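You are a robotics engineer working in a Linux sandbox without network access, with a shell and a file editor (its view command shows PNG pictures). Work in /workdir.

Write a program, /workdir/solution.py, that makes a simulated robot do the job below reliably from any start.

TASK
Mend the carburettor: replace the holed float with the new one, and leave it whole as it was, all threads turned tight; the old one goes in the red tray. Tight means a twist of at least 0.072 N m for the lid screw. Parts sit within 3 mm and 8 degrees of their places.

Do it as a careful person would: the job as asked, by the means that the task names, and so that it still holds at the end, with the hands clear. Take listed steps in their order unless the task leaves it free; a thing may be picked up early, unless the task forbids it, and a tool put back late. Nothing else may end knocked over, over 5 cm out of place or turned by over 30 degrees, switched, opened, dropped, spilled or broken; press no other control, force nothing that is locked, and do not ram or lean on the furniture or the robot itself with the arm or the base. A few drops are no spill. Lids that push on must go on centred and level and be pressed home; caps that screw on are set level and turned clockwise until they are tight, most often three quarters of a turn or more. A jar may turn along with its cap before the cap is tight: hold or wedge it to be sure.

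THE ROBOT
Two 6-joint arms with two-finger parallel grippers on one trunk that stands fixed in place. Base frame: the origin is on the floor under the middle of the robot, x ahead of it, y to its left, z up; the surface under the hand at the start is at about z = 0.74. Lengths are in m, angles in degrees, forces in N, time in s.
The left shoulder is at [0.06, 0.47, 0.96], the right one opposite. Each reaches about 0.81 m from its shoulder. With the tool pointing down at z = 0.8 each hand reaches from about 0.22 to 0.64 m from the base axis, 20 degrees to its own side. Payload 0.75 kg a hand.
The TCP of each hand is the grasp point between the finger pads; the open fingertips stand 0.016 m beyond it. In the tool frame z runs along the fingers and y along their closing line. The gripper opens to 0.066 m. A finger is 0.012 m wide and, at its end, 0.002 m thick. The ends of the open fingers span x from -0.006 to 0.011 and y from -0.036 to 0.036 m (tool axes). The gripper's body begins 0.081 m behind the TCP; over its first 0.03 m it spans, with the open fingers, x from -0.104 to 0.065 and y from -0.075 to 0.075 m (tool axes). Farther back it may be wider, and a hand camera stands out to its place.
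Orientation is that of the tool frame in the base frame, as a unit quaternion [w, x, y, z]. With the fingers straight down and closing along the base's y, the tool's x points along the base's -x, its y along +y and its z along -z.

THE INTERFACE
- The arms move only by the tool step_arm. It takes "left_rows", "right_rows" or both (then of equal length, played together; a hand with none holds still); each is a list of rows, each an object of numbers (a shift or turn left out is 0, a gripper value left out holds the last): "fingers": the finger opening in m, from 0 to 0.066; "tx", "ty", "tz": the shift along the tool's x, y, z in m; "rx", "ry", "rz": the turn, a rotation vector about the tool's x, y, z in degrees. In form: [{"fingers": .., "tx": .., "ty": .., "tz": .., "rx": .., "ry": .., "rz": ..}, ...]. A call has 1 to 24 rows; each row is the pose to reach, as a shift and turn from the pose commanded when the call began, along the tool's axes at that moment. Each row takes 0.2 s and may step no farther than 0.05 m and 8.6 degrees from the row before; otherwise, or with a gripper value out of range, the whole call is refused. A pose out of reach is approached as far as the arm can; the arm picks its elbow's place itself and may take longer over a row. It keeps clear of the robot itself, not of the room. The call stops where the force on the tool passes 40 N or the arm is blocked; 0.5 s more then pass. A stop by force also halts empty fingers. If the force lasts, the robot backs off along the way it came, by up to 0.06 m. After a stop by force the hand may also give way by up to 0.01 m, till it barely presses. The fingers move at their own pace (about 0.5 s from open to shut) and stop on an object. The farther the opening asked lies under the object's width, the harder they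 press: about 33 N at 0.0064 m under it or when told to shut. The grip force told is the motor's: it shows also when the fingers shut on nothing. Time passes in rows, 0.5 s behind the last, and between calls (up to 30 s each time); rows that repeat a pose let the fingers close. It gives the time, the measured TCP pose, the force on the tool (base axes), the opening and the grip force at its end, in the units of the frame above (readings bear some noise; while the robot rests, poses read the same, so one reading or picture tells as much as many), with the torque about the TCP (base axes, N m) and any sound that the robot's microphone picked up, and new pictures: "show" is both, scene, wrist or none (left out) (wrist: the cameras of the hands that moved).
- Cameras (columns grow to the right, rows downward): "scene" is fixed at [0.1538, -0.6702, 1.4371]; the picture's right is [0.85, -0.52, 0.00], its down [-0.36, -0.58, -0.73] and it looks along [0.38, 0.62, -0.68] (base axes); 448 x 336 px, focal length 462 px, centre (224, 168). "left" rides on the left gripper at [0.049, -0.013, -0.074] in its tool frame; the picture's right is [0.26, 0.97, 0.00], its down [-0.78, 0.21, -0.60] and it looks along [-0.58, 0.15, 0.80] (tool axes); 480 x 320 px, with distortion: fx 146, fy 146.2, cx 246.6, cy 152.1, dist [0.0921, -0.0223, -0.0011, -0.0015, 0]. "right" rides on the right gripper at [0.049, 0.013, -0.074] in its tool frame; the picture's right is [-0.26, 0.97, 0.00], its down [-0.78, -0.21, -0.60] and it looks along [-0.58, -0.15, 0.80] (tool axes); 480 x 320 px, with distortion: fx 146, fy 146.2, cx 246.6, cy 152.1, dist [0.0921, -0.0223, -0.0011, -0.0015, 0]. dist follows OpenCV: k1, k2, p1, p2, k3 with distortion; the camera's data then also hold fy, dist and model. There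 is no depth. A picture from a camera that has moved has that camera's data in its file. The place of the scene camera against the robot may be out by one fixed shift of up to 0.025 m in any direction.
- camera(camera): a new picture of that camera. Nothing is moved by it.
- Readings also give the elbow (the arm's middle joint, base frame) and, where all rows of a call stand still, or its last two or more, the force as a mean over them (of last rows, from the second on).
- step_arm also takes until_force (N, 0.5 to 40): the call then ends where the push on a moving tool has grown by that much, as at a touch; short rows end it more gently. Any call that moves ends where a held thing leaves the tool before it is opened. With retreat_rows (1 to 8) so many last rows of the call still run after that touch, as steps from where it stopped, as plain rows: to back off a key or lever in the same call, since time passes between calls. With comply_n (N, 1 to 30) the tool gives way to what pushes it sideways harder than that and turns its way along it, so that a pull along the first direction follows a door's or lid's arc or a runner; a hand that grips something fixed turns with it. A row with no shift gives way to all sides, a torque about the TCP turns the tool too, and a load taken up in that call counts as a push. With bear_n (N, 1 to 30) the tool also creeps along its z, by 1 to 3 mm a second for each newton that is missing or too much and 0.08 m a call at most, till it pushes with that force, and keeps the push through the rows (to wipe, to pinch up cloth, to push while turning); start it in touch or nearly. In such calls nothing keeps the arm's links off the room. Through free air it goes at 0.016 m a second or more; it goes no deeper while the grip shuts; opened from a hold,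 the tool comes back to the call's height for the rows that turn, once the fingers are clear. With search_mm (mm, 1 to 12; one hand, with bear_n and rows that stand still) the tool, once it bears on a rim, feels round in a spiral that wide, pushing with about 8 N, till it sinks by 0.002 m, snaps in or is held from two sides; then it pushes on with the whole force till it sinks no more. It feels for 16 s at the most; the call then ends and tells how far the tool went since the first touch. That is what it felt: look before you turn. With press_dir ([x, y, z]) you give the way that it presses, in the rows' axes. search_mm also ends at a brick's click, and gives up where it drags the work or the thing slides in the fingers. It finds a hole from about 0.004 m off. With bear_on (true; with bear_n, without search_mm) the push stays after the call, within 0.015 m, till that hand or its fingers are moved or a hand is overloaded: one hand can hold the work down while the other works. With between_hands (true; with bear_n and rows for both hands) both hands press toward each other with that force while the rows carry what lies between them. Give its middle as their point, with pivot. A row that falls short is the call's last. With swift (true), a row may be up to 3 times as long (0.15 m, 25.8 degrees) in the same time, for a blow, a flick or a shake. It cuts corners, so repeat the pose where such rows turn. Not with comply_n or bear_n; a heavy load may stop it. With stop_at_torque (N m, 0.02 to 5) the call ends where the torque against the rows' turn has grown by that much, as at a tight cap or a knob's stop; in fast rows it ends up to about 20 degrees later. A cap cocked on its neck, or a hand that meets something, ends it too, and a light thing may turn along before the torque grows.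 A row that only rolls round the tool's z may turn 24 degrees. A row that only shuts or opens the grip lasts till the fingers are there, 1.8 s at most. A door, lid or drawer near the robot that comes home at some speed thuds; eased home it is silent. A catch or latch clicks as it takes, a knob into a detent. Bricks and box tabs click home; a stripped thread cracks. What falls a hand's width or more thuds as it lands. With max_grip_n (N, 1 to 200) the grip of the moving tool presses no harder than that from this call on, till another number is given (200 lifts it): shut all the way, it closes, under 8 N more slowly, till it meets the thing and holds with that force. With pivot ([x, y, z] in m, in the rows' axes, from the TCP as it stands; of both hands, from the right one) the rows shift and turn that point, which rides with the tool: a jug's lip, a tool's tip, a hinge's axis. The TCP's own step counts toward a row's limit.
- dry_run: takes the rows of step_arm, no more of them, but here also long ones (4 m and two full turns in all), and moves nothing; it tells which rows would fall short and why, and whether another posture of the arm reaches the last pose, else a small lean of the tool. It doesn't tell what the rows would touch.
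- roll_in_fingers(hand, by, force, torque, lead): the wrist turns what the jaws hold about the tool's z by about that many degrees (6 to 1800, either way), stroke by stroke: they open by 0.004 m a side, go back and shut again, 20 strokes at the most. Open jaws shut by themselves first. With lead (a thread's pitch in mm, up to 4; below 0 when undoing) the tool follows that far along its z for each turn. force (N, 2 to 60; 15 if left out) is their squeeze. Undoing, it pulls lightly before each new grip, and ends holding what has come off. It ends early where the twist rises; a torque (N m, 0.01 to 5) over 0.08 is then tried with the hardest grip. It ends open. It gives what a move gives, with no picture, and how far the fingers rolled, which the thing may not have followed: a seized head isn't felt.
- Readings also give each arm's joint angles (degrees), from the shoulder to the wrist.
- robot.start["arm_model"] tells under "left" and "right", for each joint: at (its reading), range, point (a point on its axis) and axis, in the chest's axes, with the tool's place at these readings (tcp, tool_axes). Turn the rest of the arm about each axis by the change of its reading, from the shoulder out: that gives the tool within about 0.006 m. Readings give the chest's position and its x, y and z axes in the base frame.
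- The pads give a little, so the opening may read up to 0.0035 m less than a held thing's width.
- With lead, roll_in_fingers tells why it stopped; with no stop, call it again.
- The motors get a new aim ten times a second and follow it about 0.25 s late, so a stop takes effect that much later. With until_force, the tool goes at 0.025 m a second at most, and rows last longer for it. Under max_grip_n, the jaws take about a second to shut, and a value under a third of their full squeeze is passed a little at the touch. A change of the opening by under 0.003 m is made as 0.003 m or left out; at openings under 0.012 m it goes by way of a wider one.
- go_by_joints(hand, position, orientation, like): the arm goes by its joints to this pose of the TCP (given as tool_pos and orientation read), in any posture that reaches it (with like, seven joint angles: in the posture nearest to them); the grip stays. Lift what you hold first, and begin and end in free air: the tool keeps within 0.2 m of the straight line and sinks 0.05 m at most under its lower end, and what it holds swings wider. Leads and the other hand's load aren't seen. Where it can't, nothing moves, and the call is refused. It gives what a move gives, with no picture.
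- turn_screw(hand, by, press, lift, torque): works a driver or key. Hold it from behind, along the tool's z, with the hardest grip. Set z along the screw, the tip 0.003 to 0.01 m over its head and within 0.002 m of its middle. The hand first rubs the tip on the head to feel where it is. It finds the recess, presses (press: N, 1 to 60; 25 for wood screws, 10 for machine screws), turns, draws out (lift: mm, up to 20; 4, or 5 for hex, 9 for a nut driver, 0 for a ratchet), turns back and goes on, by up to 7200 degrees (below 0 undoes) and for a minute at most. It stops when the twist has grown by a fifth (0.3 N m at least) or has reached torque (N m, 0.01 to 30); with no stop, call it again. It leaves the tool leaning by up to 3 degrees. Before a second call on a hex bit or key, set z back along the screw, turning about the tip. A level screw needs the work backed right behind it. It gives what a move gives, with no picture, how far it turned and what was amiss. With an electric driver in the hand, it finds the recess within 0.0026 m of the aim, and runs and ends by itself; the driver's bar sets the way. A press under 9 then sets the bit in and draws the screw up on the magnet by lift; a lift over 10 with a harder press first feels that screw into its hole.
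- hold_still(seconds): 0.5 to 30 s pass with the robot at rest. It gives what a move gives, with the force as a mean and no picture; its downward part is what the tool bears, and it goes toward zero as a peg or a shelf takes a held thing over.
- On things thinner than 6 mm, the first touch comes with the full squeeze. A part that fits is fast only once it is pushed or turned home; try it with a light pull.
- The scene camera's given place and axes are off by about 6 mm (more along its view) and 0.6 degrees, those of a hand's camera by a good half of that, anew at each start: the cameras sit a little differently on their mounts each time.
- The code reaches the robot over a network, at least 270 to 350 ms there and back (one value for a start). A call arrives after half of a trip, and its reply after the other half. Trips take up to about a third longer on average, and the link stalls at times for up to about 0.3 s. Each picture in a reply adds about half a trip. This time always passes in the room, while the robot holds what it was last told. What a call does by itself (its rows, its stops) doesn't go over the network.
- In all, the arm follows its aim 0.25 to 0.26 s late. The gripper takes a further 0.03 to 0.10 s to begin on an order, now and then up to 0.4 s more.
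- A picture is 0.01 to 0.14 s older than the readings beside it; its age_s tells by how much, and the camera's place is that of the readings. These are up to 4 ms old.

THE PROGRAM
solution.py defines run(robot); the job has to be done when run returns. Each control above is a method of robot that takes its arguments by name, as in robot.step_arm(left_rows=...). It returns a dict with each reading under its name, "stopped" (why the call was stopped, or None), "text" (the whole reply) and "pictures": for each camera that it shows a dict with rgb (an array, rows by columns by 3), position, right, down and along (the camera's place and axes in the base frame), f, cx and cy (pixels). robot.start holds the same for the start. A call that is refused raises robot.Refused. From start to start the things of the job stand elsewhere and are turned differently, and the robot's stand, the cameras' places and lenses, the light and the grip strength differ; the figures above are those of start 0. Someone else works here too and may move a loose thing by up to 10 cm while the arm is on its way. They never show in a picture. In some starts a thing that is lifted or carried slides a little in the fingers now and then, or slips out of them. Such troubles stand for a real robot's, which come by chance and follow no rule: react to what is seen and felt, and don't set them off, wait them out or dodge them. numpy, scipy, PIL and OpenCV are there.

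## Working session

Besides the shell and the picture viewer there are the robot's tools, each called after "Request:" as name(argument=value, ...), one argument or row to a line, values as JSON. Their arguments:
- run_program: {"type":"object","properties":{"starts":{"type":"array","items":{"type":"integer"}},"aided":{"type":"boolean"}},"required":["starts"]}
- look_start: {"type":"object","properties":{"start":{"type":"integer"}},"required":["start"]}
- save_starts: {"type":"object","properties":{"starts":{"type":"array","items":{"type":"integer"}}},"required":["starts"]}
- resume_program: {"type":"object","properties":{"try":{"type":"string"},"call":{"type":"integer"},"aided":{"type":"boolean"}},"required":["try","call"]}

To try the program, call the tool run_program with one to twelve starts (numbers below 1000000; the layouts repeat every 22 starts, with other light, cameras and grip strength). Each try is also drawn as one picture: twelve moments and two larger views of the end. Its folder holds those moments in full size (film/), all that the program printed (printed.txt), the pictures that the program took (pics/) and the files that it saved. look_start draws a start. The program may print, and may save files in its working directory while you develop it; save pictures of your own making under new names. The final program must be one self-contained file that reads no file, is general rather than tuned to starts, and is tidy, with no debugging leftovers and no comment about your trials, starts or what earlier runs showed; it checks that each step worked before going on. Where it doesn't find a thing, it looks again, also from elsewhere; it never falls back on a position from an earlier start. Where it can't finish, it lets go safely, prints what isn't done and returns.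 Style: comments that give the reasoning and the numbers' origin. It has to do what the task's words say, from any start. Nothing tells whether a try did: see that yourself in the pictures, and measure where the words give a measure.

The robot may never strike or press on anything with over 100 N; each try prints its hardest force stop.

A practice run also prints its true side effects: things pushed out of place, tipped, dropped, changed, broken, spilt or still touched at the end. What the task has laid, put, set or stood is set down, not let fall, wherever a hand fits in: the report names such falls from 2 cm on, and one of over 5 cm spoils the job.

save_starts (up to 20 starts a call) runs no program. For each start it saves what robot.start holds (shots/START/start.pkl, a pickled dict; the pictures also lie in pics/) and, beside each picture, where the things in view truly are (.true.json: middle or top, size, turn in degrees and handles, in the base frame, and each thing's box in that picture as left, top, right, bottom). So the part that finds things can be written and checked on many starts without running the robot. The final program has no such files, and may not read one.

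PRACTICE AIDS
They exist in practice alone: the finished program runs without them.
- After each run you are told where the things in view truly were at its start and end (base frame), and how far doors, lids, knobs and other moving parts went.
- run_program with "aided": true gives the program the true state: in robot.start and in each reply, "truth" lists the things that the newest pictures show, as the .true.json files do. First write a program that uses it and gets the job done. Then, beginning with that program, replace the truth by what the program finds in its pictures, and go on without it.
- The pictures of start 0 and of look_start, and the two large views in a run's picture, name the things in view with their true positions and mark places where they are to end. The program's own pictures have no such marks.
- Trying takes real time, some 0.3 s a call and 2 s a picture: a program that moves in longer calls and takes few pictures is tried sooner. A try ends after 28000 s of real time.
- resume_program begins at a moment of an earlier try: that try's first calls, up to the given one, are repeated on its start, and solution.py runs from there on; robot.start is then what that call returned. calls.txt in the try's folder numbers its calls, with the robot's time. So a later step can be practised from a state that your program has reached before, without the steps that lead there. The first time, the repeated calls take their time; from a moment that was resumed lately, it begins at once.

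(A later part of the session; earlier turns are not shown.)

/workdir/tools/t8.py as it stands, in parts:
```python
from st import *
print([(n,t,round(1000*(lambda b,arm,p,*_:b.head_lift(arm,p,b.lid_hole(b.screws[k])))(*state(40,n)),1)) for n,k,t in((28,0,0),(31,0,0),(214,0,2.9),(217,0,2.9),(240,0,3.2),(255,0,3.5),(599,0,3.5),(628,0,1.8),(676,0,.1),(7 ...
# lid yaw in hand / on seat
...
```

```bash
cd /workdir && grep "down to\|RES\|lid check\|hold" runs/067_start3/log.txt | sed 's/np.float64//g; s/(\[(.*//; s/left screw est.*ERR/ERR/' | cut -c1-150 | head -80
```

```text
 404    821   down to z 15.6 off [0.7 0.4 0.9] fz 1.2 elbow 84
 407    826   down to z 15.6 off [ 1.   0.4 -0.5] fz 1.7 elbow 84
 410    832   down to z 15.6 off [-0.  -1.   0.2] fz 2.6 elbow 84
 417    845   lid check True -0.0 ] true y-90 t0 
 420    850   hold [ 1.5  0.  14. ] ERR [ 0.9 -1.1 -0.9] true y20 t4
 421    854   down to z 65.0 off [1.7 0.4 1.3] fz 0.3 elbow 34
 422    856   down to z 61.0 off [0.2 1.1 1.5] fz 3.9 elbow 34
 423    856  RES 0 10 ERR [ 0.1  1.  -0.2] true y20 t0 0.] true y-91 t0
 427    862   lid check True -0.5 ] true y-90 t0 
 430    868   hold [ 2.3  0.  14. ] ERR [ 0.3 -0.3 -0.1] true y20 t3
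 431    871   down to z 65.0 off [0.8 1.1 1. ] fz 1.3 elbow 34
 432    873   down to z 61.0 off [1.7 1.4 4.5] fz 4.1 elbow 32
 433    875   down to z 59.0 off [0.5 1.2 3.5] fz 5.2 elbow 32
 434    875  RES 0 9 ERR [ 0.5  1.1 -0.2] true y38 t0 0.] true y-91 t0
 438    882   lid check True -0.7 ] true y-91 t0 
 441    887   hold [ 4.9  0.  14. ] ERR [ 0.3 -0.7 -0.2] true y39 t4
 442    890   down to z 65.0 off [0.7 0.8 1.4] fz 0.1 elbow 34
 443    892   down to z 61.0 off [0.8 1.  3.8] fz 7.3 elbow 34
 444    892  RES 0 8 ERR [0.7 0.8 2.1] true y36 t0 0.] true y-91 t0
 448    899   lid check True 1.0 ] true y-89 t0 
 451    904   hold [ 5.7  0.  14. ] ERR [ 0.2  0.1 -0.4] true y36 t3
 452    908   down to z 65.0 off [-0.2 -0.9  0.4] fz 0.1 elbow 34
 453    909   down to z 61.0 off [0.7 0.1 3.6] fz 2.0 elbow 34
 454    911   down to z 59.0 off [ 0.4 -0.6  3.6] fz 2.9 elbow 32
 455    911  RES 0 9 ERR [ 0.4 -0.7 -0.1] true y34 t0 0.] true y-89 t0
 459    918   lid check True 1.2 ] true y-88 t0 
 462    923   hold [ 5.3  0.  14. ] ERR [ 0.4 -0.4 -0.9] true y34 t4
 463    926   down to z 65.0 off [-0.1 -1.   0.8] fz 0.5 elbow 35
 464    928   down to z 61.0 off [ 0.6 -0.3  1.7] fz -0.2 elbow 34
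 465    928  RES 0 8 ERR [ 0.6 -0.5  0. ] true y33 t0 0.] true y-88 t0
 469    935   lid check True 1.6 ] true y-88 t0 
 472    940   hold [ 5.1  0.  14. ] ERR [ 0.3 -0.1 -0.3] true y33 t4
 473    944   down to z 65.0 off [1.7 0.  1.9] fz 0.2 elbow 32
 474    945   down to z 61.0 off [0.3 1.1 1.8] fz -1.0 elbow 34
 475    945  RES 0 8 ERR [0.2 0.9 0.1] true y32 t0 0.] true y-90 t0
 479    952   lid check True -0.6 ] true y-90 t0 
 482    957   hold [ 5.9  0.  14. ] ERR [ 0.3  0.1 -0.6] true y32 t3
 483    960   down to z 65.0 off [1.3 0.2 0.8] fz 0.2 elbow 32
 484    962   down to z 61.0 off [1.7 0.5 3.8] fz 1.4 elbow 33
 485    964   down to z 59.0 off [0.2 0.3 3.3] fz 2.6 elbow 32
 486    964  RES 0 9 ERR [ 0.2  0.1 -0.4] true y29 t0 0.] true y-91 t0
```

```bash
cd /workdir && ls && wc -l src/* && cat src/d_arm.py
```

```text
exp
pics
py
runs
shots
solution.py
src
src_040
src_047
src_051
src_052
src_053
src_056
src_old
start0
tools
view
   66 src/a_geometry.py
  294 src/b_vision.py
  171 src/c_models.py
  331 src/d_arm.py
  278 src/e_things.py
  563 src/f_job.py
 1703 total


# ----------------------------------------------------------------------- arms

DOWN = pose(np.diag([-1.0, 1.0, -1.0]))  # fingers down, closing along y, camera on the robot's side
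OPEN = 0.066
BENCH_HEIGHT = 0.74
CRUISE = 0.165  # height of the TCP at which a held float clears the carburettor (0.1 m) by 15 mm
ELBOW, ELBOW_SLOPE = 35, 0.6
UPRIGHT_REACH = 0.58  # from the shoulder, with the fingers straight down


class Failure(Exception):
    """A step of the job that could not be done."""


class Mishap(Failure):
    """Something that a fresh look and another attempt may put right."""


def hand_pose(point, yaw, lean=0.0, pad=(0.0, 0.0, 0.0)):
    """The tool with its `pad` at a point, and its fingers leaning toward `yaw` about their closing line."""
    return shift(*point) @ turn("z", yaw) @ turn("y", -lean) @ DOWN @ shift(*-np.asarray(pad))


class Arm:
    """One arm: its kinematics, what its readings are off by, and its joints' friction.

    All poses given to it and by it are true poses of the tool in the work frame.
    """

    JOINTS = [0, 1, 3, 4, 5, 6]  # the third of the seven listed joints is fixed
    # These two were fitted to the joints' readings in free moves.
    DEAD_BAND = np.array([0.31, 0.76, 0.38, 0.1, 0.1, 0.3])  # degrees by which its aim must lead a joint to move it
    SAG = 4.0  # degrees that the shoulder hangs lower for each metre of reach
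    STRETCH = np.array([0, 1.1, -2.1, 0, 1, 0])  # joint turns that just lengthen the arm, whose two links are alike
    # What the readings are off by: six joint offsets (degrees), a shift, and a
    # small turn and shift of the tool that holds only nearby.
    NEARBY = np.array([np.radians(0.2)] * 3 + [0.5 * MM] * 3)
    DOUBT = np.r_[1.0, 1.0, 1.0, 2.5, 2.5, 2.5, 25 * MM, 25 * MM, 12 * MM, NEARBY]

    def __init__(self, robot, hand):
        self.robot, self.hand = robot, hand
        model = robot.start["arm_model"][hand]
        chest = pose(np.array(robot.start["chest axes"], float).T, robot.start["chest position"])
        self.axes = unit(np.array(model["axis"])[self.JOINTS] @ chest[:3, :3].T)
        self.pivots = apply(chest, np.array(model["point"])[self.JOINTS])
        self.zero = np.array(model["at"])[self.JOINTS]
        self.limits = np.array(model["range"])[self.JOINTS]
        u, _, vt = np.linalg.svd(np.array(model["tool_axes"]).T)
        self.rest = chest @ pose(u @ vt, model["tcp"])
        self.origin = np.array([0.0, 0.0, BENCH_HEIGHT])  # of the work frame, in the base frame
        self.error = np.zeros(15)
        self.doubt = np.diag(self.DOUBT ** 2)
        self.droop = np.zeros(6)  # how far the joints rest from their aims, beyond friction and SAG
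        self.side = 1 if hand == "left" else -1
        self.held = None
        self.read = None
        self.take(robot.start)
        self.command = self.aim(self.joints, np.zeros(6))  # the pose from which the robot counts the next rows
        self.mount = inverse(self.read) @ Picture(robot.start["pictures"][hand]).read

    # -- kinematics

    def forward(self, joints):
        """Tool pose in the base frame, and its turn and shift (tool axes) per degree of each joint."""
        turns = Rotation.from_rotvec(self.axes * np.radians(joints - self.zero)[:, None]).as_matrix()
        T, axes, pivots = np.eye(4), [], []
        for rot, axis, pivot in zip(turns, self.axes, self.pivots):
            axes.append(T[:3, :3] @ axis)
            pivots.append(apply(T, pivot))
            T = T @ pose(rot, pivot - rot @ pivot)
        T = T @ self.rest
        slopes = np.c_[axes @ T[:3, :3], np.cross(axes, T[:3, 3] - pivots) @ T[:3, :3]]
        return T, np.radians(slopes.T)

    def solve(self, T, joints):
        """Joints for a tool pose in the base frame, from a guess; None if there are none."""
        weight = np.array([0.2] * 3 + [1.0] * 3)
        for _ in range(40):
            here, slopes = self.forward(joints)
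            miss, slopes = as_six(inverse(here) @ T) * weight, slopes * weight[:, None]
            if np.linalg.norm(miss) < 2e-5:
                return joints
            step = np.linalg.solve(slopes.T @ slopes + 1e-9 * np.eye(6), slopes.T @ miss)
            joints = joints + step * min(1.0, 20 / np.abs(step).max())
            joints[2] = max(joints[2], self.limits[2, 0])  # the elbow stays bent upward
        return None

    def offset(self, points):
        """Level way from the shoulder to points in the work frame."""
        return np.asarray(points)[..., :2] + (self.origin - self.error[6:9] - self.pivots[0])[:2]

    def distance(self, points):
        return np.linalg.norm(self.offset(points), axis=-1)

    def bearing(self, point):
        x, y = self.offset(point)
        return float(np.degrees(np.arctan2(y, x)))

    def posture(self, target):
        """Joints for a target, or None unless they are well within their ranges."""
        goal = shift(*(self.origin - self.error[6:9])) @ target
        waist = self.bearing(target[:3, 3])
        roll = wrap(waist - yaw_of(target @ DOWN))
        sense = np.sign(self.axes[0, 2])  # the left arm counts these two joints the other way round
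        joints = self.solve(goal, np.array([sense * waist, 40, 60, 0, 80, sense * roll]))
        if joints is None:
            return None
        joints = joints - self.error[:6]
        low, high = self.limits[:, 0] + 4, self.limits[:, 1] - 4
        # The straighter the elbow, the more the tool's height wanders, so the hand rather leans a little more.
        low[2] = max(ELBOW - ELBOW_SLOPE * tilt_of(target @ DOWN), 18)
        return joints if np.all((joints > low) & (joints < high)) else None

    def tip(self, T):
        """Where the foot of the held thing, or else the middle of the fingertips, is with the tool at T."""
        return apply(T @ self.held.hold, (0, 0, -self.held.foot)) if self.held else apply(T, FINGERTIPS)

    def leant(self, target, degrees, swing=0.0):
        """The target, leant about its tip away from the shoulder, or `swing` degrees beside that way."""
        about = shift(*self.tip(target)) @ turn("z", self.bearing(self.tip(target)) + swing)
        return about @ turn("y", -degrees) @ inverse(about) @ target

    def within_reach(self, target):
        """The target, leant outward just as far as the arm needs."""
        lean = next((lean for lean in range(0, 46, 3) if self.posture(self.leant(target, lean)) is not None), None)
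        if lean is None:
            raise Mishap(f"the {self.hand} hand cannot reach that far")
        for less in (1.5, 0.8, 0.4, 0.2):
            if lean and self.posture(self.leant(target, lean - less)) is not None:
                lean -= less
        return self.leant(target, lean)

    def above(self, target, height):
        """The pose at a height on the best way down to a target.

        Going straight down, the heavy joints hardly move, so they stick and slip and the
        tool ends 2 mm off. If the hand straightens up meanwhile, by a degree in 6 mm,
        they all slide steadily, and it ends within about half a millimetre.
        """
        return shift(z=height) @ self.leant(target, min(height / 0.0055, 7), 25 * self.side)

    def view_of(self, point, height, swing=0.0):
        """The steepest pose, with the TCP at a height, from which the camera sees a point on the bench."""
        for lean in range(0, 49, 3):
            rot = (turn("z", self.bearing(point)) @ turn("y", -lean) @ turn("z", swing) @ DOWN)[:3, :3]
            # The picture is clear from 12 degrees behind the tool's axis to the fingertips, 30 degrees ahead of it.
            ray, camera = rot @ (-np.tan(np.radians(10)), 0, 1), rot @ self.mount[:3, 3]
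            view = pose(rot, np.r_[point[:2], 0] + ray * (height + camera[2]) / ray[2] - camera)
            joints = self.posture(view)
            if joints is not None and joints[2] > 35:
                return view
        return self.within_reach(view)

    # -- readings

    def take(self, reply):
        before = self.read
        w, x, y, z = reply[self.hand + "_orientation"]
        self.read = pose(Rotation.from_quat([x, y, z, w]).as_matrix(), reply[self.hand + "_tool_pos"])
        self.joints = np.array(reply[self.hand + "_joint angles"], float)[self.JOINTS]
        self.opening = reply[self.hand + "_gripper_width"]
        self.grip = reply[self.hand + "_grasp_force"]
        self.force = np.array(reply[self.hand + "_ft_force"])
        if before is not None:
            # The part of the error that holds only nearby fades over some 6 cm or 60 degrees.
            way = inverse(before) @ self.read
            kept = np.exp(-np.linalg.norm(way[:3, 3]) / 0.06 - angle_of(way) / 60 - 0.05)
            fade = np.r_[np.ones(9), np.full(6, kept)]
            self.error = self.error * fade
            self.doubt = self.doubt * np.outer(fade, fade) + np.diag((1 - fade ** 2) * self.DOUBT ** 2)

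    def tool(self, error=None):
        """Where the tool truly is."""
        error = self.error if error is None else error
        bend = self.forward(self.joints + error[:6])[0] @ inverse(self.forward(self.joints)[0])
        return shift(*(error[6:9] - self.origin)) @ bend @ self.read @ small_move(error[9:])

    def camera(self):
        return self.tool() @ self.mount

    def fingers(self):
        """The fingers as solids in the camera's frame."""
        return [(solid, inverse(self.mount) @ shift(y=side * self.opening / 2))
                for side, solids in FINGERS.items() for solid in solids]

    def look(self):
        data = self.robot.camera(camera=self.hand)["pictures"][self.hand]
        return Picture(data)

    def locate(self, picture, solids, others=(), reaches=(4, 3, 2)):
        """Learn the tool's true pose from a picture of solids that stand in the work frame."""
        tool = self.tool()
        slopes = np.array([as_six(inverse(tool) @ self.tool(self.error + 1e-6 * e)) / 1e-6
                           for e in np.eye(15)]).T
        fit = fit_model(picture, solids, lambda v: inverse(tool @ small_move(v) @ self.mount),
                        slopes @ self.doubt @ slopes.T, self.fingers() + list(others), reaches)
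        fit.used = fit.matched >= 25 and fit.share >= 0.6
        if fit.used:
            self.doubt = np.linalg.inv(np.linalg.inv(self.doubt) + slopes.T @ fit.information @ slopes)
            self.error = self.error + self.doubt @ slopes.T @ (fit.pull + fit.information @ fit.values)
        return fit

    # -- moves

    def play(self, rows, **options):
        reply = self.robot.step_arm(**{self.hand + "_rows": rows}, **options)
        self.take(reply)
        if reply["stopped"]:
            self.command = self.aim(self.joints, np.zeros(6))
        if self.held and self.opening < self.held.width / 2:
            thing, self.held = self.held, None
            raise Mishap(f"the {thing.name} slipped out of the fingers")
        return reply

    def set_fingers(self, opening):
        self.play([{"fingers": float(opening)}] * 2)

    def aim(self, joints, lead):
        """The pose that has to be commanded to hold these joints with their aims ahead by `lead`."""
        reach = np.linalg.norm((self.forward(joints)[0][:3, 3] - self.pivots[0])[:2])
        aims = joints + lead + self.droop - self.SAG * reach * np.eye(6)[1]
        return self.read @ inverse(self.forward(self.joints)[0]) @ self.forward(aims)[0]

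    def lead(self):
        """How far each joint's aim is ahead of it now."""
        return np.linalg.solve(self.forward(self.joints)[1], as_six(inverse(self.aim(self.joints, 0)) @ self.command))

    def drive(self, path, leads, fingers=None, **options):
        """Play joint changes `path`, with each joint's aim led by `leads`."""
        back, rows = inverse(self.command), []
        for change, lead in zip(path, leads):
            self.command = self.command if lead is None else self.aim(self.joints + change, lead)
            six = as_six(back @ self.command)
            rows.append(dict(zip(("rx", "ry", "rz", "tx", "ty", "tz"), map(float, np.r_[np.degrees(six[:3]), six[3:]]))))
            if fingers is not None:
                rows[-1]["fingers"] = float(fingers)
        return self.play(rows, **options)

    def learn(self, before, leads):
        lead, gone = self.lead(), self.joints - before
        stray = self.STRETCH * (lead[4] - leads[4])
        expected = np.where(gone * np.sign(leads) > 0.25, leads, np.clip(lead - stray, -self.DEAD_BAND, self.DEAD_BAND))
        self.droop = self.droop + 0.5 * (lead - stray - expected) + 0.15 * stray

    def move(self, target, fingers=None, pace=0.025, touching=False):
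        """Go straight to a pose, `pace` metres a row at most, with the joints' friction taken up."""
        here = self.tool()
        way = as_six(inverse(here) @ target)
        length = max(np.linalg.norm(way[3:]) / pace, np.degrees(np.linalg.norm(way[:3])) / 6.5)
        if length > 18:
            reply = self.move(here @ small_move(way / 2), fingers, pace)
            return reply if reply["stopped"] else self.move(target, fingers, pace, touching)
        # The last rows are short, or the arm would slide on past its aim.
        steps = np.r_[np.ones(int(np.ceil(length))), 0.5, 0.2]
        first = self.joints + self.error[:6]
        start, joints = self.forward(first)[0], [first]
        for share in np.cumsum(steps) / steps.sum():
            joints.append(self.solve(start @ small_move(way * share), joints[-1]))
            if joints[-1] is None:
                raise Mishap(f"the {self.hand} hand cannot reach that far")
        path = np.array(joints) - first
        pushes = np.diff(path, axis=0) / (steps / steps.sum())[:, None]
        leads = self.DEAD_BAND * np.clip(pushes / 0.05, -1, 1)
        before = self.joints
        reply = self.drive(path, np.vstack([leads[:1], leads]), fingers)
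        if not touching and not reply["stopped"]:
            self.learn(before, leads[-1])
        return reply

    def relax(self):
        """Stop pressing on what the tool has come down on."""
        self.drive([np.zeros(6)] * 2, [self.lead() / 2, np.zeros(6)])

    def travel(self, target, fingers=None):
        """Go to a pose: over the top of everything on the bench, unless it is straight up or down."""
        ends = [self.tool(), target] if np.linalg.norm((target - self.tool())[:2, 3]) > 0.012 else []
        stops = [self.within_reach(shift(z=CRUISE - T[2, 3]) @ T) for T in ends if T[2, 3] < CRUISE - 0.01]
        for stop in stops + [target]:
            if self.move(stop, fingers)["stopped"]:
                raise Mishap(f"the {self.hand} arm met something on its way")

    def miss(self, target):
        """Turn and shift from the tool to a target, in the tool's axes."""
        return as_six(inverse(self.tool()) @ target)

    def change_to(self, target):
        """What the joints have to turn by to reach a nearby pose."""
        first = self.joints + self.error[:6]
        joints = self.solve(self.forward(first)[0] @ inverse(self.tool()) @ target, first)
        if joints is None:
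            raise Mishap(f"the {self.hand} hand cannot reach that far")
        return joints - first

    def swivel(self, rest, point, degrees, fingers, pace=20.0):
        """Set the fingers, then turn about the upright through the tool's `point`, and end with the tips pressed down.

        `rest` is the pose at which they touch. The wrist alone steers, leaning by
        a degree or so, since the other joints cannot be moved by so little.
        """
        first, here = self.joints + self.error[:6], self.tool()
        base = here @ inverse(self.forward(first)[0])

        def state(change):
            T = base @ self.forward(first + change)[0]
            return np.r_[apply(T, point)[:2] / MM, yaw_of(T @ inverse(here))]

        start, end = state(np.zeros(6)), np.r_[apply(rest, point)[:2] / MM, degrees]
        # Near the end of its reach the elbow wanders beyond its dead band, and then has to come back.
        homing = self.change_to(rest) * (1, 1, 1, 0, 0, 0)
        slip = homing * (0, 1, 1, 0, 0, 0) * (1 - self.DEAD_BAND[2] / max(abs(homing[2]), self.DEAD_BAND[2]))
        path = [np.zeros(6)]
        count = max(int(np.ceil(abs(degrees) / pace)), 2)
        for goal in np.linspace(start, end, count + 1)[1:]:
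            change = path[-1] + slip / count
            for _ in range(3):
                now = state(change)
                slopes = np.array([(state(change + 0.01 * e) - now) / 0.01 for e in np.eye(6)[3:]]).T
                change[3:] += np.linalg.solve(slopes, goal - now)
            path.append(change)
        # Shoulder and elbow press with some 3 N. Open tips would drag the hand about, so they are eased meanwhile.
        down = self.forward(first)[1][5] * (0, 1, 1, 0, 0, 0)
        friction = self.DEAD_BAND * np.sign(down)
        pressed = homing - slip + friction + 0.6 * down / abs(down[1])
        turning = homing - slip - 0.3 * friction if fingers else pressed
        wrist = [self.DEAD_BAND * np.clip(step / 0.05, -1, 1) for step in np.diff(path, axis=0)]
        # The first row does not move, so it lasts until the fingers are there.
        leads = [None] + [turning + lead for lead in wrist] + [pressed + wrist[-1]] * (2 if fingers else 1)
        path += path[-1:] * (len(leads) - len(path))
        return self.drive(path, leads, fingers, swift=pace > 8)
```

```bash
cd /workdir && cat src/f_job.py
```

```text
# -------------------------------------------------------------------- the job

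class Job:
    """Takes the carburettor apart and puts it together again, one arm at a time."""

    STEEPEST = 38          # lean of the fingers, in degrees, at which the hand still clears the bench
    STEEPEST_IN_BORE = 24  # and at which they still fit into the chamber beside the float's stem
    STROKE = 88.0          # degrees; further round, the fingers would meet the lid's boss
    RISE = Screw.PITCH * STROKE / 360

    def __init__(self, robot):
        self.arms = [Arm(robot, "right"), Arm(robot, "left")]
        self.bench = Bench()
        self.arm = None  # the one that is over the bench
        self.calibrated = []

    # -- arms

    def park(self, arm):
        """Draw an arm back to its own side, well over the bench."""
        point = np.array([0.25, 0.38 * arm.side, BENCH_HEIGHT + 0.26]) - arm.origin + arm.error[6:9]
        arm.travel(hand_pose(point, 0))

    def other_arm(self):
        return next(arm for arm in self.arms if arm is not self.arm)

    def use(self, arm):
        """Make room for an arm, and calibrate it the first time."""
        if arm is not self.arm:
            self.park(self.arm or self.arms[1])
            self.arm = arm
        if arm not in self.calibrated:
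            self.calibrate(arm)
            self.calibrated.append(arm)
        return arm

    def calibrate(self, arm):
        """Find the camera's place on the hand, and then the hand's place by the carburettor."""
        points = [(0.02, 0)] if self.calibrated else [(0.46, -0.1), (0.46, -0.25), (0.46, 0.05), (0.36, -0.1)]
        nominal, best = arm.mount, 0.0
        for tries, (swing, point) in enumerate(itertools.product((0, 35, -35, 15, -15), points)):
            arm.travel(arm.view_of(point, 0.22, swing))
            if best < 0.65:
                shots = []
                for opening in (OPEN, 0.042, 0.02):
                    arm.set_fingers(opening)
                    shots.append((arm.look(), arm.opening))
                mount, matched = fit_mount(nominal, shots)
                if matched > best:
                    arm.mount, best = mount, matched
            # A true fit explains two thirds of the fingers' outline or more, unless the light is very poor.
            if best > 0.62 - 0.06 * tries and self.bench.find_carburettor(arm):
                break
        else:
            raise Failure("the carburettor is nowhere to be seen")
        # Views from other sides tell the joints' offsets from one another.
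        for height, swing in ((0.17, -50 * arm.side), (0.15, 0), (0.19, 40 * arm.side)):
            arm.travel(arm.view_of((0.02, 0), height, swing))
            if not self.bench.look(arm).located and not self.bench.find_carburettor(arm):
                raise Failure("the carburettor cannot be made out from close by")

    def survey(self):
        bench, (right, left) = self.bench, self.arms
        self.use(right)
        left.origin = right.origin - right.error[6:9]
        for point in bench.VIEWS[1:4]:
            right.travel(right.view_of(point, 0.2))
            picture = bench.look(right)
            for thing in (bench.tray, bench.new_float, bench.block):
                bench.spot(right, picture, thing)
        for thing in (bench.tray, bench.new_float):
            if thing.pose is None:
                self.find(thing)
        # Each screw goes to the arm that reaches it upright, or else to the right one.
        for screw in bench.screws:
            screw.arm = min(self.arms, key=lambda arm: max(arm.distance(bench.lid_hole(screw)[:3, 3]), 0.6))

    def find(self, thing):
        """Search for a thing with the arm at work, and then, if its hand is free, with the other."""
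        if self.bench.search(self.arm, thing):
            return
        if self.arm.held or not self.bench.search(self.use(self.other_arm()), thing):
            raise Failure(f"the {thing.name} is nowhere to be seen")

    def confirm(self, picture, thing):
        """Make sure that a thing on the bench is still where the hand is making for."""
        planned = thing.pose
        if not self.bench.spot(self.arm, picture, thing):
            self.find(thing)
            raise Mishap(f"the {thing.name} was not where it had been")
        if np.linalg.norm((thing.pose - planned)[:3, 3]) > 0.025:
            raise Mishap(f"the {thing.name} has been moved")

    def persist(self, step, *arguments):
        """Do a step, and after a mishap free the hand and begin it again."""
        for _ in range(5):
            try:
                return step(*arguments)
            except Mishap as mishap:
                trouble = mishap
                print(f"Trying again: {mishap}.")
                self.free_hand()
        raise Failure(str(trouble))

    def rise(self, arm, height):
        """Raise the hand straight up."""
        arm.move(arm.within_reach(shift(z=height) @ arm.tool()), pace=0.005)

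    def free_hand(self):
        """Set down whatever the hand holds, and raise it."""
        arm = self.arm
        if not arm.held:
            arm.set_fingers(max(arm.opening, 0.014))
        self.rise(arm, 0.02)
        if arm.held and arm.held not in self.bench.screws:
            self.set_aside(arm, [arm])

    # -- carrying

    def hand_yaw(self, arm, thing, T):
        """How the hand is turned at a thing's pose: leaning outward then reaches farthest."""
        if thing in self.bench.screws:
            return -90 * arm.side
        if thing is self.bench.lid and max(arm.distance([T[:2, 3], (0, 0)])) < UPRIGHT_REACH + 0.015:
            return yaw_of(T) - 90 * arm.side  # the camera is then over an ear, and sees how the lid is turned
        return arm.bearing(T[:3, 3])

    def lean_for(self, arm, thing, T):
        """The least lean at which an arm can lift a thing straight up from a pose, and some to spare."""
        yaw = self.hand_yaw(arm, thing, T)
        point = thing.grip_point(T) + (0, 0, 0.045)
        for lean in range(0, self.STEEPEST + 1, 2):
            if arm.posture(hand_pose(point, yaw, lean, thing.pad)) is not None:
                return lean + 2 * (lean > 0)
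        return np.inf

    def grip(self, arm, thing, T):
        """Shut the fingers on a thing that stands at a pose, and note how it sits in them."""
        arm.set_fingers(0)
        if abs(arm.opening - thing.width) > 0.0025:
            arm.set_fingers(thing.opening)
            raise Mishap(f"the fingers missed the {thing.name}")
        thing.hold = self.hold_of(arm, thing, T)
        thing.pose, thing.seated, arm.held = None, False, thing

    def hold_of(self, arm, thing, T):
        """The pads centre a thing and bring its axis into their plane."""
        tool = arm.tool()
        point = apply(inverse(tool), thing.grip_point(T)) * (1, 0, 1)
        lean = np.degrees(np.arctan2(-tool[2, 0], -tool[2, 2]))
        yaw = yaw_of(T) - yaw_of(tool @ DOWN)
        return shift(*point) @ DOWN @ turn("y", lean) @ turn("z", yaw) @ shift(z=-thing.grip_height)

    def release(self, arm):
        """Open the fingers and lift them off; returns the thing."""
        arm.relax()
        thing, arm.held = arm.held, None
        T = arm.tool() @ thing.hold
        thing.yaw = yaw_of(T)
        thing.pose = shift(*T[:3, 3]) @ turn("z", thing.yaw)
        arm.set_fingers(thing.width + 0.014)
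        self.rise(arm, 0.025)
        return thing

    def pick(self, arm, thing, lean):
        def target():
            return hand_pose(thing.grip_point(thing.pose), self.hand_yaw(arm, thing, thing.pose), lean, thing.pad)

        self.use(arm)
        arm.travel(arm.within_reach(arm.above(target(), 0.075)), fingers=thing.opening)
        for height in (0.028, 0.018):
            picture = self.bench.look(arm)
            if not thing.seated and thing is not self.bench.old_float:
                self.confirm(picture, thing)
            arm.move(arm.above(target(), height), pace=0.008)
        arm.move(target(), pace=0.004)
        self.grip(arm, thing, thing.pose)
        self.rise(arm, 0.045)

    def holding_at(self, arm, T, yaw=None):
        """The tool's pose that brings the held thing to T, or turned about T's axis so that the hand has `yaw`."""
        tool = T @ inverse(arm.held.hold)
        if yaw is not None:
            tool = T @ turn("z", yaw - yaw_of(tool @ DOWN)) @ inverse(arm.held.hold)
        return tool

    def lower(self, arm, target):
        """Bring the tool down to a pose, or until it rests; returns how far above the pose that is.

        The arm is soft, so aiming 2 or 4 mm too deep presses with only as many newtons.
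        """
        for beyond in (0.002, 0.004):
            arm.move(arm.above(target, -beyond), pace=0.003, touching=True)
            height = arm.tip(arm.tool())[2] - arm.tip(target)[2]
            if not 1.2 * MM < height < 4 * MM or arm.force[2] > 6:  # friction alone reads up to 5 N
                break
        return height

    def set_down(self, arm, T, yaw):
        target = arm.within_reach(self.holding_at(arm, T, yaw))
        arm.move(arm.above(target, 0.016), pace=0.01)
        self.bench.look(arm)
        self.lower(arm, target)
        self.release(arm).pose[2, 3] = T[2, 3]

    def set_aside(self, arm, arms):
        """Stand the held thing on a free spot that the given arms can reach."""
        bench, thing, spot = self.bench, arm.held, None
        for point in bench.VIEWS:
            last, spot = spot, bench.free_spot(thing, arms)
            if spot is None:
                arm.travel(arm.view_of(point, 0.2))
            elif last is not None and np.linalg.norm((spot - last)[:3, 3]) < 0.03:
                break  # it is still free when seen from above it
            else:
                above = self.holding_at(arm, shift(z=0.115) @ spot, self.hand_yaw(arm, thing, spot))
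                arm.travel(arm.within_reach(above))
            bench.look(arm)
        if spot is None:
            raise Failure(f"there is no room to set the {thing.name} down")
        self.set_down(arm, spot, self.hand_yaw(arm, thing, spot))

    def put_in_tray(self, arm):
        bench, tray = self.bench, self.bench.tray
        for _ in range(3):
            planned = tray.pose
            yaw = arm.bearing(planned[:3, 3])
            arm.travel(arm.within_reach(self.holding_at(arm, shift(z=0.09) @ planned, yaw)))
            if not bench.spot(arm, bench.look(arm), tray):
                self.find(tray)
            if np.linalg.norm((tray.pose - planned)[:3, 3]) < 0.02:
                break
        floor = tray.pose @ shift(z=TRAY_FLOOR * MM)
        if arm.posture(self.holding_at(arm, floor, yaw)) is None:
            floor = shift(*-0.02 * unit(arm.offset(floor[:3, 3]))) @ floor  # 8 mm are still left to the wall
        if arm.posture(self.holding_at(arm, floor, yaw)) is None:
            raise Mishap("the tray is out of this hand's reach")
        self.set_down(arm, floor, yaw)

    def fit_in(self, arm, seat, depth, yaw):
        """Lower the held thing straight into the chamber, which it enters by `depth`."""
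        bench, thing = self.bench, arm.held

        def target(height):
            return arm.within_reach(self.holding_at(arm, shift(z=height) @ seat, yaw))

        # A deep part is tried in the mouth first, so that a miss presses no harder.
        entered = depth - 0.004
        arm.travel(arm.above(target(entered), 0.035))
        for _ in range(4):
            bench.fit_hold(arm, bench.look(arm))
            arm.move(arm.above(target(entered), 0.016), pace=0.004)
            picture = bench.look(arm)
            bench.fit_hold(arm, picture)
            if picture.located and self.lower(arm, target(entered)) < 2.5 * MM and (
                    not entered or self.lower(arm, target(0)) < 4 * MM):
                self.release(arm)
                thing.pose, thing.seated = seat, True
                return
            self.rise(arm, (target(depth + 0.005) - arm.tool())[2, 3])
            arm.move(arm.above(target(entered), 0.035))
        raise Mishap(f"the {thing.name} will not go in")

    def carry(self, thing, goal, put):
        """Bring a thing to the pose goal() and put(arm) it there; by way of the bench if no arm reaches both."""
        for _ in range(3):
            if thing.pose is None:
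                self.find(thing)
            leans = {arm: (self.lean_for(arm, thing, thing.pose), self.lean_for(arm, thing, goal()))
                     for arm in self.arms}
            arm = min(self.arms, key=lambda a: max(leans[a]) + 5 * (a is not self.arm))
            in_bore = thing.seated or np.linalg.norm(goal()[:2, 3]) < MM
            if max(leans[arm]) <= (self.STEEPEST_IN_BORE if in_bore else self.STEEPEST):
                self.pick(arm, thing, max(leans[arm]))
                return put(arm)
            self.move_aside(thing, [min(self.arms, key=lambda a: leans[a][1])])
        raise Failure(f"neither arm can bring the {thing.name} to its place")

    def move_aside(self, thing, takers):
        """Move a thing to a free spot within easy reach of the arms that will need it."""
        if thing.pose is None:
            self.find(thing)
        leans = {arm: self.lean_for(arm, thing, thing.pose) for arm in self.arms}
        arm = min(self.arms, key=lambda a: leans[a] + 5 * (a is not self.arm))
        arms = [a for a in self.arms if a is arm or a in takers]
        spot, lean = self.bench.free_spot(thing, arms), leans[arm]
        if spot is not None:
            lean = max(lean, self.lean_for(arm, thing, spot))
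        if np.isinf(lean):
            raise Failure(f"the {thing.name} is out of reach")
        self.pick(arm, thing, lean)
        self.set_aside(arm, arms)

    # -- screws

    def at_head(self, arm, screw, hole, height, yaw, lean=0.0):
        """The fingers round a screw's head that stands `height` over a hole."""
        point = screw.grip_point(shift(z=height) @ hole)
        target = arm.within_reach(hand_pose(point, yaw, lean, screw.pad))
        # Leaning lowers a corner of the open fingertips, 7 mm from their middle.
        return shift(z=0.007 * np.sin(np.radians(tilt_of(target @ DOWN)))) @ target

    def inspect(self, arm, screw):
        """Look at a screw in the lid from close above, and measure how far its head stands out."""
        bench, hole = self.bench, self.bench.lid_hole(screw)
        for yaw in (-90, -70, -110):
            target = self.at_head(arm, screw, hole, 0, yaw * arm.side)
            if np.linalg.norm(arm.miss(target)[3:5]) > 0.025:
                arm.travel(arm.above(target, 0.035), fingers=screw.opening)
                bench.look(arm)
            else:
                arm.set_fingers(screw.opening)
                self.rise(arm, (target - arm.tool())[2, 3] + 0.022)
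            arm.move(arm.above(target, 0.015), pace=0.005)
            picture = bench.look(arm)
            lift = bench.head_lift(arm, picture, hole)
            if picture.located and lift is not None:
                screw.lift = float(np.clip(lift, 0, Screw.TRAVEL))
                return lift
        raise Failure(f"the {screw.name} cannot be seen in the lid")

    def straddle(self, arm, screw, hole):
        """Lower the open fingers on either side of a screw's head until their tips rest; returns whether they do.

        Only 2.8 mm of the head are straight-sided, and touch gives the height better than sight does.
        """
        return self.lower(arm, self.at_head(arm, screw, hole, 0, -90 * arm.side)) < 1.5 * MM

    def swivel(self, arm, screw, degrees, fingers, pace=20.0):
        """Turn the hand about a screw in the lid; returns whether it ends round the head with its tips on the lid."""
        rest = self.at_head(arm, screw, self.bench.lid_hole(screw), -MM, -90 * arm.side)
        arm.swivel(rest, screw.pad, degrees, fingers, pace)
        off = apply(arm.tool(), screw.pad) - apply(rest, screw.pad)
        aside, lean = np.linalg.norm(off[:2]), tilt_of(arm.tool() @ DOWN) - tilt_of(rest @ DOWN)
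        # A tip that has come down on the head stands at least 2.8 mm higher, but a centred one clears it.
        return aside < 2.5 * MM and lean < 3 and off[2] < (4 * MM if aside < 1.3 * MM else 1.6 * MM + screw.lift / 2)

    def regrip(self, arm, screw, sense):
        """Bring the open fingers round a screw's head, ready for a stroke."""
        hole, yaw = self.bench.lid_hole(screw), -90 * arm.side - sense * self.STROKE / 2
        for attempt in range(9):
            if attempt % 3 == 2:
                self.inspect(arm, screw)
            if apply(arm.tool(), screw.pad)[2] > hole[2, 3] + 0.011:
                self.straddle(arm, screw, hole)
            if self.swivel(arm, screw, yaw - yaw_of(arm.tool() @ DOWN), screw.opening):
                return
        raise Mishap(f"the fingers will not settle round the {screw.name}")

    def stroke(self, arm, screw, sense, degrees=STROKE, pace=20.0):
        """Turn a screw by a stroke of the wrist: anticlockwise for sense 1, clockwise for -1."""
        for attempt in range(6):
            if attempt % 2:
                self.inspect(arm, screw)
            self.regrip(arm, screw, sense)
            self.swivel(arm, screw, sense * degrees, 0, pace)
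            if abs(arm.opening - screw.width) < 1.2 * MM:
                screw.lift = float(np.clip(screw.lift + sense * self.RISE, 0, Screw.TRAVEL))
                return
        raise Mishap(f"the fingers keep missing the {screw.name}")

    def wind(self, arm, screw, sense, strokes, pace=20.0):
        for _ in range(strokes):
            self.stroke(arm, screw, sense, pace=pace)

    def draw_out(self, arm, screw):
        """Pull lightly on a screw while turning it; returns whether it came."""
        self.stroke(arm, screw, 1, self.STROKE - 25)
        low, point = arm.tool(), apply(arm.tool(), screw.pad)
        screw.hold = self.hold_of(arm, screw, self.bench.lid_hole(screw) @ shift(z=Screw.TRAVEL))
        # The arm is so soft that a thread which still holds just keeps it down.
        arm.move(shift(*point) @ shift(z=0.009) @ turn("z", 20) @ shift(*-point) @ low, pace=0.003, touching=True)
        if arm.opening > screw.width / 2 and arm.tool()[2, 3] - low[2, 3] > 0.004:
            screw.seated, arm.held = False, screw
            self.rise(arm, 0.012)
            return True
        self.lower(arm, low)
        return False

    def plant(self, arm, screw, hole, find_mouth, depth):
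        """Stand the held screw `depth` deep in hole(screw), whose mouth find_mouth(arm, screw) looks for.

        With 1 mm of play it may take some pecks.
        """
        def target(place, depth):
            T = shift(*place[:3, 3]) @ shift(y=aside, z=screw.foot - depth)
            return arm.within_reach(self.holding_at(arm, T, -90 * arm.side))

        # The pads fix the screw's tip crosswise, but along them it may have tipped unseen.
        for aside in MM * np.array([0, 0, 1.5, -1.5, 0, 3, -3, 1.5, -1.5, 0, 4.5, -4.5]):
            mouth = find_mouth(arm, screw)
            arm.move(arm.above(target(mouth, 0.002), 0.043))
            arm.move(arm.above(target(mouth, 0.002), 0.015), pace=0.005)
            self.bench.fit_screw_hold(arm, self.bench.look(arm))
            if self.lower(arm, target(mouth, 0.002)) < 0:
                if np.linalg.norm((hole(screw) - mouth)[:2, 3]) > 1.5 * MM:
                    # The shank draws a turned lid back until the tip is over the thread.
                    arm.move(target(hole(screw), 0.004), pace=0.002, touching=True)
                if self.lower(arm, target(hole(screw), depth)) < 1.8 * MM:
                    self.release(arm).pose = None
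                    return
            arm.relax()
            self.rise(arm, 0.045)
        raise Failure(f"the {screw.name} will not go into its hole")

    def find_block_hole(self, arm, screw):
        hole = self.bench.block_hole(screw)
        arm.travel(self.at_head(arm, screw, hole, 0.055, -90 * arm.side))
        self.confirm(self.bench.look(arm), self.bench.block)
        return self.bench.block_hole(screw)

    def view_lid(self, arm):
        """Measure how the lid lies on the chamber; returns whether it lies flat."""
        # From here the camera looks straight down on the lid, which shows clear of the fingers.
        arm.travel(arm.within_reach(hand_pose((0, -0.035 * arm.side, 0.135), -90 * arm.side)))
        return self.bench.spot_lid(arm)

    def find_lid_hole(self, arm, screw):
        """Without its screws, the lid turns on its spigot at a touch."""
        self.view_lid(arm)
        return turn("z", yaw_of(self.bench.lid.pose)) @ self.bench.lid_hole(screw)

    def unscrew(self, arm, screw):
        """Undo a screw until it comes away in the fingers."""
        for _ in range(8):
            lift = self.inspect(arm, screw)
            if lift > 0.9 * MM:
                break
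            self.wind(arm, screw, 1, 3, pace=4.0)  # a tight screw gives way only slowly to fingers
            self.wind(arm, screw, 1, 9)
        else:
            raise Failure(f"the {screw.name} will not come undone")
        for _ in range(8):
            self.wind(arm, screw, 1, max(round((Screw.TRAVEL - screw.lift) / self.RISE), 0) + 2)
            if self.draw_out(arm, screw):
                return
        raise Failure(f"the {screw.name} will not come out")

    def take_out(self, screw):
        """Unscrew a screw and stand it in the block; on its flat tip on the bench if the block is too far off."""
        bench, arm = self.bench, self.use(screw.arm)
        if not arm.held:
            self.unscrew(arm, screw)
        if bench.block.pose is not None and arm.distance(bench.block_hole(screw)[:3, 3]) < UPRIGHT_REACH + 0.015:
            self.plant(arm, screw, bench.block_hole, self.find_block_hole, 0.003)
            screw.in_block = True
        else:
            self.set_aside(arm, [arm])

    def fetch(self, arm, screw):
        """Pick up a parked screw, with the fingertips 1 mm under its head.

        It would be cocked if they closed off its middle, or touched the light block and dragged it along.
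        """
        bench = self.bench

        def target(height):
            return arm.above(self.at_head(arm, screw, screw.pose, -0.0022, -90 * arm.side), height)

        def find(picture):
            if not bench.spot_screw(arm, picture, screw):
                raise Mishap(f"the {screw.name} is not where it was stood")

        screw.pose = bench.place_of(arm, screw)
        for height, go in ((0.05, arm.travel), (0.016, arm.move)):
            go(target(height), 0.02)
            picture = bench.look(arm)
            if screw.in_block:
                self.confirm(picture, bench.block)
                screw.pose = bench.place_of(arm, screw)
        find(picture)
        for leeway in (0.6, 0.7, 0.8, 1.0, 1.3, np.inf):
            arm.move(target(0), pace=0.003)
            find(bench.look(arm))
            if np.all(np.abs(arm.miss(target(0))[3:]) < MM * leeway * np.array([3, 1, 2])):
                break
            arm.move(target(0.016), pace=0.004)
        self.grip(arm, screw, screw.pose)
        screw.in_block = False
        self.rise(arm, 0.02)

    def put_back(self, screw):
        """Stand a parked screw in its hole in the lid."""
        bench, arm = self.bench, self.use(screw.arm)
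        if screw.in_block or screw.pose is not None:
            self.fetch(arm, screw)
        if arm.held:
            self.plant(arm, screw, bench.lid_hole, self.find_lid_hole, 0.006)
        screw.seated, bench.lid.pose = True, SEAT
        self.inspect(arm, screw)

    def tighten(self, screw):
        """Run a screw down until its head is on the lid, and then turn it tight."""
        arm = self.use(screw.arm)
        for _ in range(8):
            if self.inspect(arm, screw) < 0.7 * MM:
                break
            self.wind(arm, screw, -1, max(round(screw.lift / self.RISE) - 2, 4))
        else:
            raise Failure(f"the {screw.name} does not go down its thread")
        if screw.owed is None:
            self.wind(arm, screw, -1, 8)
            screw.owed = int(np.clip(6 + 2.5 * (33 - arm.grip), 6, 40))
        while screw.owed:
            self.stroke(arm, screw, -1, pace=4.0)
            screw.owed -= 1
        self.inspect(arm, screw)

    # -- steps

    def remove_lid(self):
        self.move_aside(self.bench.lid, [])

    def remove_old_float(self):
        bench = self.bench
        self.carry(bench.old_float, lambda: bench.tray.pose, self.put_in_tray)

    def fit_new_float(self):
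        seat, depth = shift(z=CHAMBER_FLOOR * MM), (RIM - CHAMBER_FLOOR) * MM
        self.carry(self.bench.new_float, lambda: seat, lambda arm: self.fit_in(arm, seat, depth, arm.bearing((0, 0))))

    def replace_lid(self):
        bench = self.bench
        self.carry(bench.lid, lambda: SEAT, lambda arm: self.fit_in(arm, SEAT, SPIGOT * MM, None))
        if not self.view_lid(self.arm) or abs(yaw_of(bench.lid.pose)) > 6:
            raise Mishap("the lid does not sit square on the chamber")

    def steps(self):
        right, left = self.bench.screws
        return [
            ("find the carburettor and the parts", self.survey),
            ("take the right screw out", self.take_out, right),
            ("take the left screw out", self.take_out, left),
            ("lift the lid off", self.remove_lid),
            ("put the holed float in the red tray", self.remove_old_float),
            ("put the new float in the chamber", self.fit_new_float),
            ("put the lid back on", self.replace_lid),
            ("put the left screw back", self.put_back, left),
            ("put the right screw back", self.put_back, right),
            ("tighten the right screw", self.tighten, right),
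            ("tighten the left screw", self.tighten, left),
        ]


def run(robot):
    job = Job(robot)
    steps = job.steps()
    try:
        while steps:
            job.persist(*steps[0][1:])
            steps.pop(0)
        print("The carburettor is mended.")
    except (Failure, robot.Refused) as trouble:
        print(f"Giving up: {trouble}. Not done: " + "; ".join(step[0] for step in steps) + ".")
    try:
        job.free_hand()
        if job.arm.held:
            job.set_aside(job.arm, [job.arm])
        job.park(job.arm)
    except (Failure, robot.Refused) as trouble:
        print(f"The hand could not be drawn back: {trouble}.")
```

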